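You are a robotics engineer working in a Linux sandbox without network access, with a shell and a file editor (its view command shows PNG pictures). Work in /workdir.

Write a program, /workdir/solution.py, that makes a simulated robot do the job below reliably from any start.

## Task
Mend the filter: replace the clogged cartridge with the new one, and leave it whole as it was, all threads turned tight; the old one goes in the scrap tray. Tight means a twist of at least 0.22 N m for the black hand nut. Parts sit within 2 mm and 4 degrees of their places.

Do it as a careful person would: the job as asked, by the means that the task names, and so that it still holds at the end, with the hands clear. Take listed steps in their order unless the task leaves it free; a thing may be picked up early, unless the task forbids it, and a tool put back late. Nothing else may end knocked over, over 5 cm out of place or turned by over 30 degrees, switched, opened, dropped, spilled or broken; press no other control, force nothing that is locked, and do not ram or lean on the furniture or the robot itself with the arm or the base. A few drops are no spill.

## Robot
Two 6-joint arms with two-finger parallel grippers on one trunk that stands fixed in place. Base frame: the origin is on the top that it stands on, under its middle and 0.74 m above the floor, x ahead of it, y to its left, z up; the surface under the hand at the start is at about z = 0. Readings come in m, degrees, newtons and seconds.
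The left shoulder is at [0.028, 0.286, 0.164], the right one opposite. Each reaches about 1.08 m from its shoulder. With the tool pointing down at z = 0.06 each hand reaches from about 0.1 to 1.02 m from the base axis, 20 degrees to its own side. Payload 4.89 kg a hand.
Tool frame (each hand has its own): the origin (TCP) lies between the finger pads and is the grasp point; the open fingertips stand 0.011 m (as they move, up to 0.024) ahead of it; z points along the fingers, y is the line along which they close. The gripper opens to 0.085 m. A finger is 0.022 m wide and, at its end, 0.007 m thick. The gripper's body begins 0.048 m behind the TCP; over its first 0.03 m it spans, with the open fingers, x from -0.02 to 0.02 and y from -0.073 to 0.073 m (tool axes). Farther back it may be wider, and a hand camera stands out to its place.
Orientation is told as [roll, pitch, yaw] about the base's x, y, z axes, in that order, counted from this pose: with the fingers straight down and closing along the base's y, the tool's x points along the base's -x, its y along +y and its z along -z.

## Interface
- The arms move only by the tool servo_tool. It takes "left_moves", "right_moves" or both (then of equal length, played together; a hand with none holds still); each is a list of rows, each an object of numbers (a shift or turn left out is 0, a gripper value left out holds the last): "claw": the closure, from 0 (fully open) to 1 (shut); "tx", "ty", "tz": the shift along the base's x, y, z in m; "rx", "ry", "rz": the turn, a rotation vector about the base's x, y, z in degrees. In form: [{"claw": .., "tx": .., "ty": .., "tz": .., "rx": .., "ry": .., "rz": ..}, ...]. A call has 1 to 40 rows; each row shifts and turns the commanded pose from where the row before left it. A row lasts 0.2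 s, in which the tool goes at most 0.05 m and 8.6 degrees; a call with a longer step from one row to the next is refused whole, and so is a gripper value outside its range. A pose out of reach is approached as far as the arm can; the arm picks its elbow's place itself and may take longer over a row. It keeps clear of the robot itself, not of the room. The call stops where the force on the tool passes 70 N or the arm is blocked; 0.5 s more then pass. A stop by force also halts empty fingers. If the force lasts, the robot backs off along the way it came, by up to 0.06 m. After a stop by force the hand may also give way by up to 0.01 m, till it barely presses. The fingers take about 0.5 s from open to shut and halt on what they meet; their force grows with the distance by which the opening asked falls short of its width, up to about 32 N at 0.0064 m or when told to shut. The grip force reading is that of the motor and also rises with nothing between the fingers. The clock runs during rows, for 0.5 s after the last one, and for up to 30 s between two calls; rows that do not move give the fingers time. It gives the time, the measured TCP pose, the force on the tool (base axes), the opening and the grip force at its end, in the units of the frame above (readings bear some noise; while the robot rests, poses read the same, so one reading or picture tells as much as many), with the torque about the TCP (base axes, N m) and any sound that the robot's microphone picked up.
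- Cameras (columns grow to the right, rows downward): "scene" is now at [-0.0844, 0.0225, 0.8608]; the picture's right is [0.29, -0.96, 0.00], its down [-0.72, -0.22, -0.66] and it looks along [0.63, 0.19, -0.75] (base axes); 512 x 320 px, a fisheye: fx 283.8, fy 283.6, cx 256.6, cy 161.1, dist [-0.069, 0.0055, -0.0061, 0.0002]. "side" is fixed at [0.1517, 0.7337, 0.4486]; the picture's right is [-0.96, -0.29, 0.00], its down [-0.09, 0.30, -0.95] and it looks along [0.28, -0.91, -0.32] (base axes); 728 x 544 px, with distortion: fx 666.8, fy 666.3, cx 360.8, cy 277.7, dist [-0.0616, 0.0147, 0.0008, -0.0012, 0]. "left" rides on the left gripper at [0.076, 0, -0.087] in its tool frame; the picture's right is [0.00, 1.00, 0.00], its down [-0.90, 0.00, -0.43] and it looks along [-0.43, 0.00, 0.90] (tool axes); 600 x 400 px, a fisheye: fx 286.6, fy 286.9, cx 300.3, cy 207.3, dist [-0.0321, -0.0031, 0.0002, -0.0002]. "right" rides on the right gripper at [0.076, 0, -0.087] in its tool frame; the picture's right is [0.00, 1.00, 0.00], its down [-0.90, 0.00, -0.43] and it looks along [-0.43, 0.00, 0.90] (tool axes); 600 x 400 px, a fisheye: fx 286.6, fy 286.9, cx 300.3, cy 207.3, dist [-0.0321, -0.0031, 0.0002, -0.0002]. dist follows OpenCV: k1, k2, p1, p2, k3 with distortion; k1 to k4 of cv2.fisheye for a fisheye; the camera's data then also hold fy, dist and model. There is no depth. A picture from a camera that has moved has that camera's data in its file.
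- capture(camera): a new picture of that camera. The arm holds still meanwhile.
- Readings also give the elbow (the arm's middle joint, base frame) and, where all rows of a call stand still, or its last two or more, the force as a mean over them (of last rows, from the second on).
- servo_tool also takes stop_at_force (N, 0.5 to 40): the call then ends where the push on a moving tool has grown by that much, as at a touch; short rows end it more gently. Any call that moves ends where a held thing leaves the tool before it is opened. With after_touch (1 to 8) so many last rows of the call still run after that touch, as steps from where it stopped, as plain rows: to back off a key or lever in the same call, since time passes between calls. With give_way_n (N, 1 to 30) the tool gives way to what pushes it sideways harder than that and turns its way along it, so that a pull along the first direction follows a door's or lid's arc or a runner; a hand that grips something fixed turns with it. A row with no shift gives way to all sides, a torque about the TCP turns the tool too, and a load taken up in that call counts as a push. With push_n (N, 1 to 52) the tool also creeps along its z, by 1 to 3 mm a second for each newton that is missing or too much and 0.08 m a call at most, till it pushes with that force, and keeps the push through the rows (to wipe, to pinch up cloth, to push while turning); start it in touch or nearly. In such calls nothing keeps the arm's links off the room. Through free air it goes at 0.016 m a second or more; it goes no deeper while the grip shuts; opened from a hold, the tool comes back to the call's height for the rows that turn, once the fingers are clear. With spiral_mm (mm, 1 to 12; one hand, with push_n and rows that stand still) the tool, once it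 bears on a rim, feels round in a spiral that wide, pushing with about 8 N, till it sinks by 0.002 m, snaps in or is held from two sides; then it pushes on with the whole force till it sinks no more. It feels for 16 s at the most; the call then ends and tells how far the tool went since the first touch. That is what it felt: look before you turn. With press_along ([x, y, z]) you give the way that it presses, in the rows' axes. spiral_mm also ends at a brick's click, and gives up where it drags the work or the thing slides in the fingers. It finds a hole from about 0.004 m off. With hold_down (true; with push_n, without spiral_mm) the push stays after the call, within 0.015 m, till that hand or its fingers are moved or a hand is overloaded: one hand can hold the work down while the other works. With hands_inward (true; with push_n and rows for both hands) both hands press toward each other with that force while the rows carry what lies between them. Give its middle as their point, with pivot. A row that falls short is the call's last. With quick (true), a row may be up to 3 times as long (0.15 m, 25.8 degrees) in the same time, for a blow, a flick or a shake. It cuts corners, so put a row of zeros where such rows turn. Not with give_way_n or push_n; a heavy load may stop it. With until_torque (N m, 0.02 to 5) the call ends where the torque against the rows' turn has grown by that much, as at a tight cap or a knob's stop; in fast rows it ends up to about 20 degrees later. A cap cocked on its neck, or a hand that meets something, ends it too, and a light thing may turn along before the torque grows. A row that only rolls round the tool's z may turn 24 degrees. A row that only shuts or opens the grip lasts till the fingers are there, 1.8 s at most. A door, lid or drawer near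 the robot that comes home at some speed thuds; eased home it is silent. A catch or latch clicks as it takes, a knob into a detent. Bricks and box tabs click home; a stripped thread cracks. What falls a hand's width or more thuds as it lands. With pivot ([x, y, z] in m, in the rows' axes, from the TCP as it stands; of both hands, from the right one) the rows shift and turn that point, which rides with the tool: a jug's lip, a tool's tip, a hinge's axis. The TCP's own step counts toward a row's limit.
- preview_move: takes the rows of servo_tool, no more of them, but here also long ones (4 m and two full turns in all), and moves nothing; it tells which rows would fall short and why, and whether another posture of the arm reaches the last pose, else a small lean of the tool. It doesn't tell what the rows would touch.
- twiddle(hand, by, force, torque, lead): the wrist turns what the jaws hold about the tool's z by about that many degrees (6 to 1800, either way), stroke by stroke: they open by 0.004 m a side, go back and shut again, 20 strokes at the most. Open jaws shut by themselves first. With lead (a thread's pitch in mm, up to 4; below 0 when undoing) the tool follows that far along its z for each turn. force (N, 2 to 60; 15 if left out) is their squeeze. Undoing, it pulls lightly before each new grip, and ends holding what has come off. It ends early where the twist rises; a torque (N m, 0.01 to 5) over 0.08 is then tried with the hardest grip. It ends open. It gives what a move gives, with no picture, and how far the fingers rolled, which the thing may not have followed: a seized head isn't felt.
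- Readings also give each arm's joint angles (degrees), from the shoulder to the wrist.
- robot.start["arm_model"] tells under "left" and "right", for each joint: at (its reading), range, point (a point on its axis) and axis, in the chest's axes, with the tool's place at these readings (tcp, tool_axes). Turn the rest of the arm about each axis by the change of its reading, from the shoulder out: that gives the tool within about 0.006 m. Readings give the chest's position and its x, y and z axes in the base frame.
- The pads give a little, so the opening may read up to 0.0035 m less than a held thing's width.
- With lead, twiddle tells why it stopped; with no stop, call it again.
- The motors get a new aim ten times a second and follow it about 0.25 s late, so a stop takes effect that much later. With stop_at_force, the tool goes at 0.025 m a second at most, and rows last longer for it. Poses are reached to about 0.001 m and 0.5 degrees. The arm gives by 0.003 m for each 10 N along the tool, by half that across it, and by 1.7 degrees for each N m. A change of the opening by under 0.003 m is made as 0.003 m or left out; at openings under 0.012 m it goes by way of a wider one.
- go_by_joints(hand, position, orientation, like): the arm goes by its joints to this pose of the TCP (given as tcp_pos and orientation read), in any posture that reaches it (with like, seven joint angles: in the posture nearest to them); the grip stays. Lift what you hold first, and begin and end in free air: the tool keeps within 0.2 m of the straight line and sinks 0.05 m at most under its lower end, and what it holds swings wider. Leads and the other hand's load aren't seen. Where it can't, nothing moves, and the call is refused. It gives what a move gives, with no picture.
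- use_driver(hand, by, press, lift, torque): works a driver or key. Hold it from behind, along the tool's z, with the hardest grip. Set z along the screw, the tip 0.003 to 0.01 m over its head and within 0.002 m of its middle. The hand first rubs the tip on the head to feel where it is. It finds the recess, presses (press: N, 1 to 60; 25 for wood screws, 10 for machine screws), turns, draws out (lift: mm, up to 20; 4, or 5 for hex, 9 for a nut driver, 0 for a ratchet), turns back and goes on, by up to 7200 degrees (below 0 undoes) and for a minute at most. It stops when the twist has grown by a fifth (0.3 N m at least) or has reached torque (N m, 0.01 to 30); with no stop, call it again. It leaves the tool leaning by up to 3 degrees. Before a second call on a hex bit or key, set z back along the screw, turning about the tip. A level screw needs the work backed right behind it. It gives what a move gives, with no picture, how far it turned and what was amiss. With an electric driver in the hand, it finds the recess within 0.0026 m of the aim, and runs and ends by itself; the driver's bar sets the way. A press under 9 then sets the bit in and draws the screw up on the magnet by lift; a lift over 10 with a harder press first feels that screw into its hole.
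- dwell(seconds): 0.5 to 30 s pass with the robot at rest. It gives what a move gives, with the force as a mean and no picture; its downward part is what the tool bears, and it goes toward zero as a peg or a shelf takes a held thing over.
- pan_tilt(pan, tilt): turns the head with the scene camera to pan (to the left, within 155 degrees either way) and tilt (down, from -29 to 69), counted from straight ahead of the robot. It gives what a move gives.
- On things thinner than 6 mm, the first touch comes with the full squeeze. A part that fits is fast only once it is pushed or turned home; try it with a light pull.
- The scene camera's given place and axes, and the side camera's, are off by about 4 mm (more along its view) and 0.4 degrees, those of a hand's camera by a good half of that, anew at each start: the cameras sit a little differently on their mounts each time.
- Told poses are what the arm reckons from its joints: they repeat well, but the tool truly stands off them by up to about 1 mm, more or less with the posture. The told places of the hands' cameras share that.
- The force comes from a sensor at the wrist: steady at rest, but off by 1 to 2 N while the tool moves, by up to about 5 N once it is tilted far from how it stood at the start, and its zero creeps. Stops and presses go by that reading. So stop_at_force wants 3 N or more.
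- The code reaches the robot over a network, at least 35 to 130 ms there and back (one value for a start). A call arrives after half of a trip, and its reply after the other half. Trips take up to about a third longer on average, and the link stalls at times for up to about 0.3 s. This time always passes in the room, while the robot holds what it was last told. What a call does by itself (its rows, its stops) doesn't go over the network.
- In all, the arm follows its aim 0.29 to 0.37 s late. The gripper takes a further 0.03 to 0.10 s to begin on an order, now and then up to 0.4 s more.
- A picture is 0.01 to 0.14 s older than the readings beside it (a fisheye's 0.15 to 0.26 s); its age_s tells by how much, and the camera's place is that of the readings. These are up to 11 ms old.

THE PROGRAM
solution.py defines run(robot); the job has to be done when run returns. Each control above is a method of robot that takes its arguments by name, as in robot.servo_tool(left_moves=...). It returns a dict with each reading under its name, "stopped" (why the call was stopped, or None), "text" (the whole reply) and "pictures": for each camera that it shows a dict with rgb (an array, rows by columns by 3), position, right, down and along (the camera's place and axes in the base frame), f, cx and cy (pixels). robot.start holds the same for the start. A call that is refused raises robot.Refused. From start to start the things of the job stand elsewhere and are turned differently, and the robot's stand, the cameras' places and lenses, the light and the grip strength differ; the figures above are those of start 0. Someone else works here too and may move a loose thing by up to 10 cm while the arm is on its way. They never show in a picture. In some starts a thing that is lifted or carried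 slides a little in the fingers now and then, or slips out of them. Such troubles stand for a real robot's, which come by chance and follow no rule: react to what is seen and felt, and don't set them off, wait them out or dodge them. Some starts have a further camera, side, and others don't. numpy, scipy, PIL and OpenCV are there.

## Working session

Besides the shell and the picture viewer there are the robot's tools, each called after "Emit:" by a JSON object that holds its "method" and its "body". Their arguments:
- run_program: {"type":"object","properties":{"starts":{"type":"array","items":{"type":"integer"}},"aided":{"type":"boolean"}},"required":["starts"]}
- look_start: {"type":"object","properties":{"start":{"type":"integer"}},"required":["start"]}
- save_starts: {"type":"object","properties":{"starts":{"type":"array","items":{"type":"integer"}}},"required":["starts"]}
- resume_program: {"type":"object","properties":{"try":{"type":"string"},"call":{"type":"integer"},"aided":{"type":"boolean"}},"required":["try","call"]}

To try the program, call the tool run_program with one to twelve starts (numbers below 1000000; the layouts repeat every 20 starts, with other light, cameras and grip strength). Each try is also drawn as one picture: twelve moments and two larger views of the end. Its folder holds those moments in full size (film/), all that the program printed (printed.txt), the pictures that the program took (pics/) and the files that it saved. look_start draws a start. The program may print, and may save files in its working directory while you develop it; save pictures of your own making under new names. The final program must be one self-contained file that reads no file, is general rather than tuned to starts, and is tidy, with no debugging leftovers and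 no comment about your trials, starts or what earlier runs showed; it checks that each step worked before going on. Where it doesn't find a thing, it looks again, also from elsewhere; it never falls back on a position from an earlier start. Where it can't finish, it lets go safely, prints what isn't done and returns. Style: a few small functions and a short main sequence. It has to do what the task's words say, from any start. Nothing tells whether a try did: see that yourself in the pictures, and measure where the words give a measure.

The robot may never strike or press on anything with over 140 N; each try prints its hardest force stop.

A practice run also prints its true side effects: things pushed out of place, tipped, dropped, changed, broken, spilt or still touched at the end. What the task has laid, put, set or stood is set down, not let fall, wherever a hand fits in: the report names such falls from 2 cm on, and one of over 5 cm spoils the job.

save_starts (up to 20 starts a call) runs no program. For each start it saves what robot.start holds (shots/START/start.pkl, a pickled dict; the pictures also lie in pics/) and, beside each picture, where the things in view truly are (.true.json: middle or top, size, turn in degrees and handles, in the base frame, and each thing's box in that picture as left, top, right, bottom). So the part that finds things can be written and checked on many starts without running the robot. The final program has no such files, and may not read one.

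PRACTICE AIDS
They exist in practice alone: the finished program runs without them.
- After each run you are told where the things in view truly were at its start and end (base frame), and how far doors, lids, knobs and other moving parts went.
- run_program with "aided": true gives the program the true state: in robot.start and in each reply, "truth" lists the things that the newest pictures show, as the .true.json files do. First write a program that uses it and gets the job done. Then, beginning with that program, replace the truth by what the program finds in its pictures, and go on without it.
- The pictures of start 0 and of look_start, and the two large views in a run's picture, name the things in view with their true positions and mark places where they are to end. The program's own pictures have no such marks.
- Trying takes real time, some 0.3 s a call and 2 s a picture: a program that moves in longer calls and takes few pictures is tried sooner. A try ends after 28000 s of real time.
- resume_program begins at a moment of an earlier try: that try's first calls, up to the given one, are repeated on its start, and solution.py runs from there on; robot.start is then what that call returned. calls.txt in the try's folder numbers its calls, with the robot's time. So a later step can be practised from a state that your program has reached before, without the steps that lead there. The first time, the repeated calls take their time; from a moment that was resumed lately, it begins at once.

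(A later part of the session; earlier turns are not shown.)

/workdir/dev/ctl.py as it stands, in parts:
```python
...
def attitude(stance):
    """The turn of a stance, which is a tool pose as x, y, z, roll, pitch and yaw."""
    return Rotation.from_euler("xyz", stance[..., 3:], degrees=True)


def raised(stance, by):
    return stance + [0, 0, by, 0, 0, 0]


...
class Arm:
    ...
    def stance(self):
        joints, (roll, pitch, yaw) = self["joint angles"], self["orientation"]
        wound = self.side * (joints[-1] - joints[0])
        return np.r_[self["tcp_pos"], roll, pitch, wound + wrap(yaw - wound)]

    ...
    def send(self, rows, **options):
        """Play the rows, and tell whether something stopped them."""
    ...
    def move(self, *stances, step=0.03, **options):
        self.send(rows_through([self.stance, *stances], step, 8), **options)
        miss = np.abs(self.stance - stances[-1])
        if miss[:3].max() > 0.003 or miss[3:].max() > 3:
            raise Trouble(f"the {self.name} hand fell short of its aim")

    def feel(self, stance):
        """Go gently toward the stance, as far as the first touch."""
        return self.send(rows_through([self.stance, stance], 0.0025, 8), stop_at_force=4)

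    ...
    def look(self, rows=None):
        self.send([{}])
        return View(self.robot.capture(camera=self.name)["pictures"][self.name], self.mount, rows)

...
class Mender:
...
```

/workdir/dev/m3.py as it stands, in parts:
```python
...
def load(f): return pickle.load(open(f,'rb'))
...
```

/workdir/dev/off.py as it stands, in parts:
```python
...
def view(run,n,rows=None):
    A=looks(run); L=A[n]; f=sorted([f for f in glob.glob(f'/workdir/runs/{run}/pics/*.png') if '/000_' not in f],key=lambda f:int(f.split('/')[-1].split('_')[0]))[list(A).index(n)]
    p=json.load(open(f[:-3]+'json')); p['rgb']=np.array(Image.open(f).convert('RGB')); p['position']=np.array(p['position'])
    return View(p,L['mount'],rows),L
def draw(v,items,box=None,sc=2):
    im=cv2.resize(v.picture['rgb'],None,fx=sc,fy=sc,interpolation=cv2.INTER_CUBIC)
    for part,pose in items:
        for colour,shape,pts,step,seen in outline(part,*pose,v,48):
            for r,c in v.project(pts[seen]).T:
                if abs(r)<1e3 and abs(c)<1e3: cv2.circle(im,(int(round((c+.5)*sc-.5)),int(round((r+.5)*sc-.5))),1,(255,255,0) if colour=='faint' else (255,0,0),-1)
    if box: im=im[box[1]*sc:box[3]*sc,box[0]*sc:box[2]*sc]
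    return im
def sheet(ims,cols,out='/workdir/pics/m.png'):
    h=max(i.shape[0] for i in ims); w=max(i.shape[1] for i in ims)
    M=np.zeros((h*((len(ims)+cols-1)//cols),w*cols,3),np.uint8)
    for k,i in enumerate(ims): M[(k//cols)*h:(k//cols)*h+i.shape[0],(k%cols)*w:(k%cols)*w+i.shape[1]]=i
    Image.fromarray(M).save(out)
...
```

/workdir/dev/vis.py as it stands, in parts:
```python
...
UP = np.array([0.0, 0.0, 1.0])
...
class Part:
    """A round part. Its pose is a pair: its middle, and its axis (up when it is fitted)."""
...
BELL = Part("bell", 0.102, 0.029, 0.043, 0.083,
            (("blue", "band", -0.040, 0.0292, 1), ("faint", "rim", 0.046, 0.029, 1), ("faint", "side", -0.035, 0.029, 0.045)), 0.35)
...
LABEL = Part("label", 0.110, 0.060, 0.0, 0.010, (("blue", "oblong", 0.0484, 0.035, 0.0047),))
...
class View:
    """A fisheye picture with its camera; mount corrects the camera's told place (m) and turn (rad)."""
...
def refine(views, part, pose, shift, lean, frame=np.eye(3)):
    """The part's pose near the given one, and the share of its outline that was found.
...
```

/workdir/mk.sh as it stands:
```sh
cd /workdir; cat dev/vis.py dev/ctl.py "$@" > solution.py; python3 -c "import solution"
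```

View /workdir/pics/m.png

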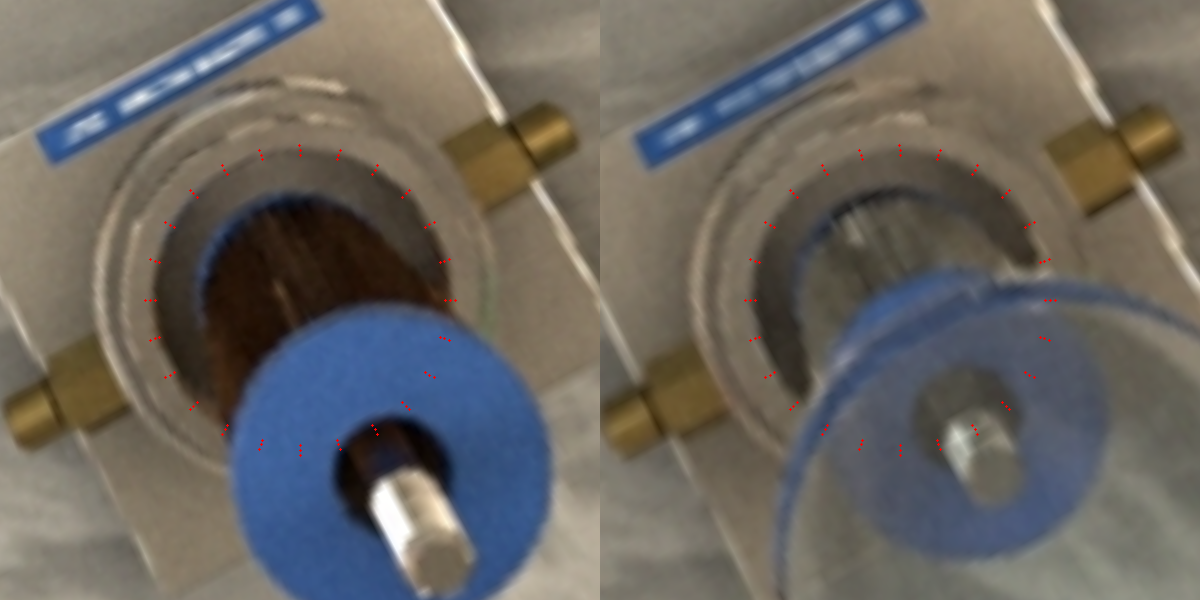

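```bash
cd /workdir && grep -n "^ *23[6-9]\b\|^ *240\b" runs/010_start2/calls.txt | cut -c1-200; cat > dev/x1.py <<'EOF'

def run(robot):
    m = Mender(robot); arm = m.arm; arm.load = BELL
    home = arm.stance; home[3:5] = 0
    print(home)
    for a in (-1.2,-.6,0,.6,1.2):
        line = []
        for b in (-1.2,-.6,0,.6,1.2):
            arm.move(raised(arm.stance, home[2] + 0.002 - arm.stance[2]), home + [0,0,0.002,a,b,0], step=0.005)
            s = arm.stance
            arm.feel(raised(arm.stance, -0.009))
            e = arm.stance
            bot = lambda s: (s[:3] + attitude(s).apply([0,0,-.094]) - home[:3])[:2] * 1000
            line.append(f"({bot(s)[0]:4.1f},{bot(s)[1]:4.1f})({bot(e)[0]:4.1f},{bot(e)[1]:4.1f}) {(e[2]-home[2])*1000:4.1f} |")
        print(*line)
EOF
sh mk.sh dev/x1.py
```

```text
236:236 403.1 s servo_tool
237:237 404.1 s servo_tool
238:238 412.8 s servo_tool
239:239 416.0 s servo_tool
240:240 421.0 s servo_tool
```

Emit:
{"method": "resume_program", "body": {"try": "runs/010_start2", "call": 239, "aided": true}}

```text
start 2: the program ran to its end; ended at 484 s after 50 calls; force stops 0; side effects: filter bell is still touched; picture: runs/011_start2/film.png
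truly, at the start (base frame, m): water filter head middle [0.236, -0.066, 0.076], turned -61.0 degrees; new cartridge middle [0.373, 0.081, 0.057], turned 47.0 degrees; clear filter bell middle [0.236, -0.066, 0.083], turned -61.0 degrees; black hand nut middle [0.236, -0.066, 0.144], turned -61.0 degrees; clogged cartridge middle [0.236, -0.066, 0.079], turned -61.0 degrees; scrap tray top [0.371, -0.302, 0.003], turned -63.0 degrees; water filter leaflet middle [0.614, 0.093, 0.133], turned -94.0 degrees; tall coffee glass middle [0.485, -0.67, 0.066], turned -90.0 degrees; glass holder middle [0.39, -0.647, 0.035], turned -90.0 degrees; white serving board middle [0.365, -0.65, 0.005], turned -90.0 degrees; small green board middle [0.34, 0.16, 0.005], turned -90.0 degrees
truly, at the end (base frame, m): water filter head middle [0.236, -0.066, 0.076], turned -61.0 degrees; new cartridge middle [0.236, -0.066, 0.079], turned 72.0 degrees; clear filter bell middle [0.235, -0.067, 0.091], turned -63.0 degrees; black hand nut middle [0.4, -0.021, 0.011], turned -86.0 degrees; clogged cartridge middle [0.369, -0.298, 0.051], turned -90.0 degrees; scrap tray top [0.371, -0.302, 0.003], turned -63.0 degrees; small green board middle [0.34, 0.16, 0.005], turned -90.0 degrees; scrap tray middle [0.371, -0.302, 0.015], turned -63.0 degrees; water filter leaflet middle [0.614, 0.093, 0.133], turned -94.0 degrees
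[ 0.2374 -0.0656  0.134   0.      0.     29.4   ]
( 2.6,-0.1)( 2.9,-0.4) -0.3 | ( 2.5,-0.9)( 2.6,-0.9) -0.4 | ( 0.7,-1.8)( 0.4,-1.7)  0.0 | (-0.1,-2.3)(-0.5,-2.2) -0.1 | (-0.6,-2.7)(-0.7,-2.7) -0.3 |
( 2.1, 0.7)( 2.7, 0.3) -7.1 | ( 1.1,-0.3)( 1.6,-0.4) -0.4 | (-0.1,-1.1)(-0.1,-1.0) -0.1 | (-0.1,-0.9)(-0.1,-1.0) -0.2 | (-1.1,-1.6)(-1.1,-2.2) -0.2 |
( 1.2, 0.1)( 1.1, 0.3) -0.2 | ( 1.2, 0.5)( 1.4, 0.5) -0.2 | (-0.1, 0.4)(-0.0, 0.5) -0.3 | (-1.2,-0.4)(-1.1,-0.1) -0.5 | (-0.9,-0.9)(-0.9,-1.7) -0.2 |
( 0.7, 1.9)( 0.8, 1.6) -0.2 | (-0.1, 2.1)( 0.2, 1.7) -0.3 | ( 0.1, 1.1)( 0.2, 0.9) -0.6 | (-1.8, 0.9)(-1.7,-0.4) -0.4 | (-2.6, 0.7)(-2.5, 0.9) -0.7 |
( 1.2, 2.2)( 1.2, 2.3) -0.5 | (-0.5, 2.4)(-0.4, 2.3) -0.5 | (-1.9, 1.1)(-1.6, 1.2) -0.4 | (-1.5, 1.2)(-1.6, 1.6) -0.5 | (-2.0, 1.4)(-1.7, 0.9) -0.5 |
```

```bash
cd /workdir && grep "mount" runs/010_start2/log.txt; cat > dev/x1.py <<'EOF'

import pickle
def run(robot):
    m = Mender(robot); arm = m.arm; arm.load = BELL
    home = arm.stance; home[3:5] = 0
    out = [(arm.look().picture, arm.stance)]
    for a, b in ((0,-1.2),(0,-1.8),(0,-2.4),(.6,-1.8),(-.6,-1.8),(-1.2,-1.8),(-.6,-2.4),(.6,-2.4),(0,-3),(0,0)):
        arm.move(raised(arm.stance, home[2] + 0.002 - arm.stance[2]), home + [0,0,0.002,a,b,0], step=0.005)
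        out.append((arm.look().picture, arm.stance))
        s = arm.stance
        arm.feel(raised(arm.stance, -0.009))
        e = arm.stance
        bot = lambda s: (s[:3] + attitude(s).apply([0,0,-.094]) - home[:3])[:2] * 1000
        print(f"({bot(s)[0]:4.1f},{bot(s)[1]:4.1f})({bot(e)[0]:4.1f},{bot(e)[1]:4.1f}) {(e[2]-home[2])*1000:4.1f} |")
    pickle.dump(out, open('o.pkl', 'wb'))
EOF
sh mk.sh dev/x1.py
```

```text
  30   51.3   mount [ 0.7 -1.1  3.6 -1.4 -3.3 -1.2] bias [-0.12, 0.17]
  52   89.9   mount [0.6 0.2 4.7 0.9 0.1 0.3] bias [-0.13, 0.31]
 392  757.4    l 39 {'rz': -8, 'tz': -0.0} {'until_torque': 0.12} p [235.1 -65.5 160.4] [-0.1, 0.2, 166.1] F [0.5, -1.2, -0.3] T [-0.29, 0.41, -0.12] w 0.0369 stopped in row 39 (left hand): the torque grew by the amount asked; the commanded pose is now the measured one
```

Emit:
{"method": "resume_program", "body": {"try": "runs/010_start2", "call": 239, "aided": true}}

```text
start 2: the program ran to its end; ended at 455 s after 42 calls; force stops 0; side effects: filter bell is still touched; picture: runs/012_start2/film.png
truly, at the start (base frame, m): water filter head middle [0.236, -0.066, 0.076], turned -61.0 degrees; new cartridge middle [0.373, 0.081, 0.057], turned 47.0 degrees; clear filter bell middle [0.236, -0.066, 0.083], turned -61.0 degrees; black hand nut middle [0.236, -0.066, 0.144], turned -61.0 degrees; clogged cartridge middle [0.236, -0.066, 0.079], turned -61.0 degrees; scrap tray top [0.371, -0.302, 0.003], turned -63.0 degrees; water filter leaflet middle [0.614, 0.093, 0.133], turned -94.0 degrees; tall coffee glass middle [0.485, -0.67, 0.066], turned -90.0 degrees; glass holder middle [0.39, -0.647, 0.035], turned -90.0 degrees; white serving board middle [0.365, -0.65,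 0.005], turned -90.0 degrees; small green board middle [0.34, 0.16, 0.005], turned -90.0 degrees
truly, at the end (base frame, m): water filter head middle [0.236, -0.066, 0.076], turned -61.0 degrees; new cartridge middle [0.236, -0.066, 0.079], turned 74.0 degrees; clear filter bell middle [0.235, -0.067, 0.091], turned -63.0 degrees; black hand nut middle [0.4, -0.021, 0.011], turned -86.0 degrees; clogged cartridge middle [0.369, -0.298, 0.051], turned -90.0 degrees; scrap tray top [0.371, -0.302, 0.003], turned -63.0 degrees; small green board middle [0.34, 0.16, 0.005], turned -90.0 degrees; scrap tray middle [0.371, -0.302, 0.015], turned -63.0 degrees; water filter leaflet middle [0.614, 0.093, 0.133], turned -94.0 degrees
( 1.6, 1.2)( 1.8, 1.3) -7.2 |
( 2.5, 1.5)( 2.6, 1.6) -0.5 |
( 3.7, 2.2)( 3.5, 2.4)  0.8 |
( 2.5, 2.4)( 2.7, 2.5) -0.2 |
( 2.5, 0.2)( 2.8, 0.1) -0.3 |
( 3.5,-0.3)( 3.1,-0.1)  0.3 |
( 4.1, 0.5)( 4.1, 0.5) -0.6 |
( 2.7, 2.9)( 3.0, 3.0) -0.4 |
( 4.2, 2.3)( 4.3, 2.4) -0.3 |
(-0.1, 0.1)(-0.2, 0.1) -0.2 |
```

```bash
cd /workdir && cat > /tmp/a.py <<'EOF'
exec(open('/workdir/dev/off.py').read())
O=pickle.load(open('runs/012_start2/o.pkl','rb'))
v0,L=view('010_start2',235); mount=L['mount']
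ax=np.array([np.cos(np.radians(-151)),np.sin(np.radians(-151)),0])
BAND=Part('band',.102,.029,0,0,(("blue", "band", -0.040, 0.0292, 1),))
ims=[]
for k,(p,s) in enumerate([(v0.picture,L['stance'])]+O):
    v=View(p,mount)
    h,q=refine([v],LABEL,(np.array([.2363,-.0654,.01]),ax),(.01,.01,0),(.1,.1,0))
    R=attitude(s); c=s[:3]+R.apply([0,0,-.0427])
    b,q2=refine([v],BAND,(c,R.apply(UP)),(.003,.003,.0002),0.0001)
    f,q3=refine([v],BELL,(c,R.apply(UP)),(.003,.003,.0002),0.05)
    band=b[0]-.04*b[1]
    print(k,'label',h[0]*1e3,round(q,2),'band-label',(band-h[0])[:2]*1e3,round(q2,2),'band in tool',R.inv().apply(band-s[:3])*1e3,'| free: bottom',(f[0]-.051*f[1]-h[0])[:2]*1e3,'top',(f[0]+.051*f[1]-h[0])[:2]*1e3,round(q3,2))
    if k in (0,1,2,3): ims.append(draw(v,[(BAND,b)] if k!=2 else [],(170,110,430,330),3))
sheet(ims,2)
EOF
python3 /tmp/a.py
```

```text
0 label [236.3 -65.3  10.0] 1.0 band-label [-0.8  0.4] 0.58 band in tool [ -0.2   0.6 -82.7] | free: bottom [-0.5  0.0] top [-2.1  0.4] 0.7
1 label [237.0 -65.2  10.0] 1.0 band-label [-0.7 -0.3] 0.41 band in tool [ -0.8   0.8 -82.7] | free: bottom [-0.9 -0.3] top [0.2 0.4] 0.55
2 label [236.9 -65.0  10.0] 1.0 band-label [1.0 0.8] 0.4 band in tool [ -0.6   0.7 -82.7] | free: bottom [1.0 1.0] top [ 0.2 -0.1] 0.54
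3 label [236.8 -64.9  10.0] 1.0 band-label [1.7 0.8] 0.4 band in tool [ -0.9   0.7 -82.7] | free: bottom [1.8 1.0] top [ 0.1 -0.0] 0.53
4 label [236.9 -65.1  10.0] 1.0 band-label [2.6 1.8] 0.41 band in tool [ -0.7   0.9 -82.7] | free: bottom [3.1 2.1] top [-0.5 -0.1] 0.58
5 label [237.0 -65.0  10.0] 1.0 band-label [1.5 1.7] 0.41 band in tool [ -0.8   0.6 -82.7] | free: bottom [1.8 1.9] top [-0.5 -0.1] 0.52
6 label [236.8 -65.4  10.0] 1.0 band-label [1.3 0.0] 0.42 band in tool [ -1.2   0.8 -82.7] | free: bottom [1.4 0.1] top [-0.1  0.1] 0.57
7 label [237.0 -65.1  10.0] 1.0 band-label [ 2.2 -0.6] 0.42 band in tool [ -1.1   0.7 -82.7] | free: bottom [ 2.4 -0.8] top [-0.4  0.2] 0.58
8 label [237.1 -65.0  10.0] 1.0 band-label [ 2.5 -0.1] 0.42 band in tool [ -1.2   0.8 -82.7] | free: bottom [ 2.6 -0.1] top [0.1 0.2] 0.55
9 label [237.3 -65.6  10.0] 1.0 band-label [1.1 2.5] 0.41 band in tool [ -1.3   0.6 -82.7] | free: bottom [1.2 2.7] top [-0.2  0.0] 0.53
10 label [237.1 -65.4  10.0] 1.0 band-label [2.6 1.5] 0.42 band in tool [ -1.3   0.4 -82.6] | free: bottom [3.1 1.8] top [-0.8 -0.2] 0.58
11 label [236.8 -65.1  10.0] 1.0 band-label [-1.3 -0.9] 0.43 band in tool [ -1.8   0.5 -82.7] | free: bottom [-1.5 -1.0] top [-0.2 -0.2] 0.58
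```

View /workdir/pics/m.png

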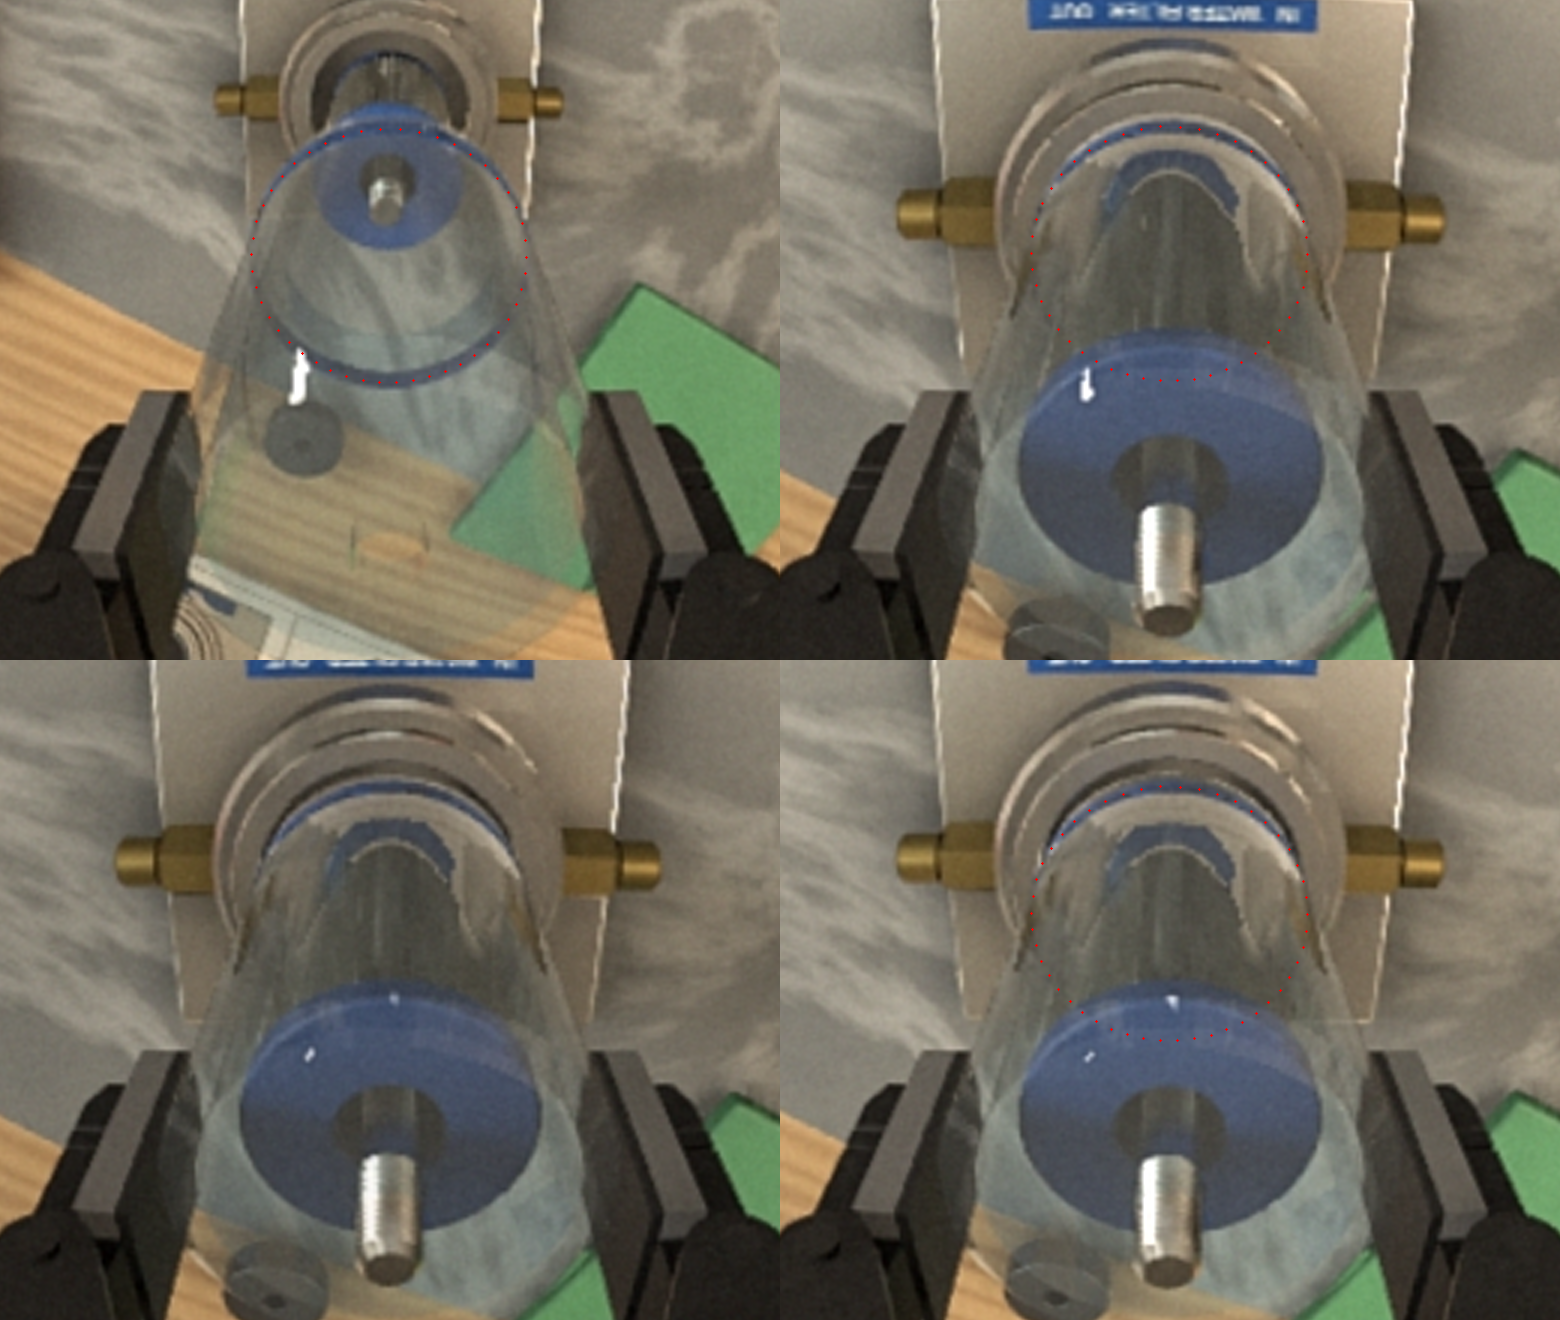

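```bash
cd /workdir && cat > dev/x1.py <<'EOF'

def spiral(pitch=0.4, step=0.45, top=2.4):
    k = np.arange(int(np.pi * top**2 / pitch / step))
    r = np.sqrt(k * pitch * step / np.pi)
    leans = r * np.exp(2j * np.pi * r / pitch)
    return [{"rx": s.real, "ry": s.imag} for s in np.diff(leans).tolist()]
def run(robot):
    m = Mender(robot); arm = m.arm; arm.load = BELL
    home = arm.stance; home[3:5] = 0
    rows = spiral()
    print(len(rows))
    for push in (2, 3.5):
      for a, b in ((0,0),(1.2,-1.2),(-1.2,-1.2),(0,-2.4),(1,0),(-1,-2.2)):
        arm.move(raised(arm.stance, home[2] + 0.003 - arm.stance[2]), home + [0,0,0.003,a,b,0], step=0.005)
        arm.feel(raised(arm.stance, -0.009))
        z0 = arm.stance[2]; zs = []
        for k in range(0, len(rows), 5):
            if arm.stance[2] < home[2] - 0.002: break
            arm.send(rows[k:k+5], push_n=push)
            zs.append(round(float(arm.stance[2] - z0) * 1000, 1))
        print(push, a, b, round((z0 - home[2]) * 1000, 1), zs, arm.stance[3:5], arm['contact_force'], arm['ft_torque'])
EOF
sh mk.sh dev/x1.py
```

```text
(no output)
```

Emit:
{"method": "resume_program", "body": {"try": "runs/010_start2", "call": 239, "aided": true}}

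```text
start 2: the program ran to its end; ended at 576 s after 94 calls; force stops 0; side effects: filter bell is still touched; picture: runs/013_start2/film.png
truly, at the start (base frame, m): water filter head middle [0.236, -0.066, 0.076], turned -61.0 degrees; new cartridge middle [0.373, 0.081, 0.057], turned 47.0 degrees; clear filter bell middle [0.236, -0.066, 0.083], turned -61.0 degrees; black hand nut middle [0.236, -0.066, 0.144], turned -61.0 degrees; clogged cartridge middle [0.236, -0.066, 0.079], turned -61.0 degrees; scrap tray top [0.371, -0.302, 0.003], turned -63.0 degrees; water filter leaflet middle [0.614, 0.093, 0.133], turned -94.0 degrees; tall coffee glass middle [0.485, -0.67, 0.066], turned -90.0 degrees; glass holder middle [0.39, -0.647, 0.035], turned -90.0 degrees; white serving board middle [0.365, -0.65, 0.005], turned -90.0 degrees; small green board middle [0.34, 0.16, 0.005], turned -90.0 degrees
truly, at the end (base frame, m): water filter head middle [0.236, -0.066, 0.076], turned -61.0 degrees; new cartridge middle [0.237, -0.066, 0.079], turned 61.0 degrees; clear filter bell middle [0.236, -0.066, 0.09], turned -64.0 degrees; black hand nut middle [0.4, -0.021, 0.011], turned -86.0 degrees; clogged cartridge middle [0.369, -0.298, 0.051], turned -90.0 degrees; scrap tray top [0.371, -0.302, 0.003], turned -63.0 degrees; small green board middle [0.34, 0.16, 0.005], turned -90.0 degrees; scrap tray middle [0.371, -0.302, 0.015], turned -63.0 degrees; water filter leaflet middle [0.614, 0.093, 0.133], turned -94.0 degrees
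99
2 0 0 -0.1 [-0.5, -2.9] [ 0.2 -1. ] [ 0.6 -0.4 -0.8] [0.05 0.08 0.01]
2 1.2 -1.2 -0.1 [0.0, 0.1, 0.1, -0.8, -1.6, -2.2] [ 1.4 -0.3] [ 2.8 -0.5 -0.5] [-0.04 -0.25 -0.01]
2 -1.2 -1.2 -0.3 [-0.1, -0.1, -1.6, -2.4] [-1.2 -1.3] [4.3 2.6 0.7] [0.22 0.19 0.03]
2 0 -2.4 -0.6 [-0.9, -2.4] [-0.5 -3.1] [ 0.1 -0.3 -0.7] [ 0.03 -0.01  0.01]
2 1 0 -0.2 [-0.1, 0.1, -0.3, -0.3, -0.2, -0.2, 0.1, -0.7, -1.8, -2.6] [1.5 0.8] [ 3.7  0.1 -1.7] [-0.27 -0.42  0.04]
2 -1 -2.2 -0.6 [0.1, 0.2, -0.3, -1.4, -4.3] [ 0.5 -2.3] [ 0.9 -1.  -0.4] [-0.02  0.04  0.  ]
3.5 0 0 -0.4 [-0.2, -0.2, -0.1, -0.1, -0.2, -0.1, 0.0, -0.1, -0.3, -0.5, -0.1, -0.1, -1.9] [-0.2 -2.1] [ 1.6 -0.3  0. ] [-0.01  0.16  0.01]
3.5 1.2 -1.2 -0.7 [-0.3, -0.1, 0.0, -0.3, -0.3, -0.4, -0.1, -3.2] [ 0.7 -2.1] [-1.6 -1.9  0.4] [-0.2   0.05  0.02]
3.5 -1.2 -1.2 -7.1 [] [-1.  -1.9] [ 0.1 -0.1 -0.8] [-0.01  0.01  0.  ]
3.5 0 -2.4 -6.2 [] [ 0.1 -2.2] [ 0.3 -0.5 -0.8] [0.06 0.04 0.  ]
3.5 1 0 -1.0 [0.1, 0.2, 0.0, 0.2, 0.0, 0.0, 0.0, 0.7, -2.0] [ 1.2 -1.2] [ 1.5 -1.4  2.7] [-0.64 -0.43  0.07]
3.5 -1 -2.2 -0.9 [0.0, -0.2, -0.1, 0.0, -0.2, 0.0, 0.0, -0.2, -0.1, 0.1, -1.2] [-0.7 -0.3] [ 1.1 -1.4 -0.7] [0.1  0.06 0.  ]
```

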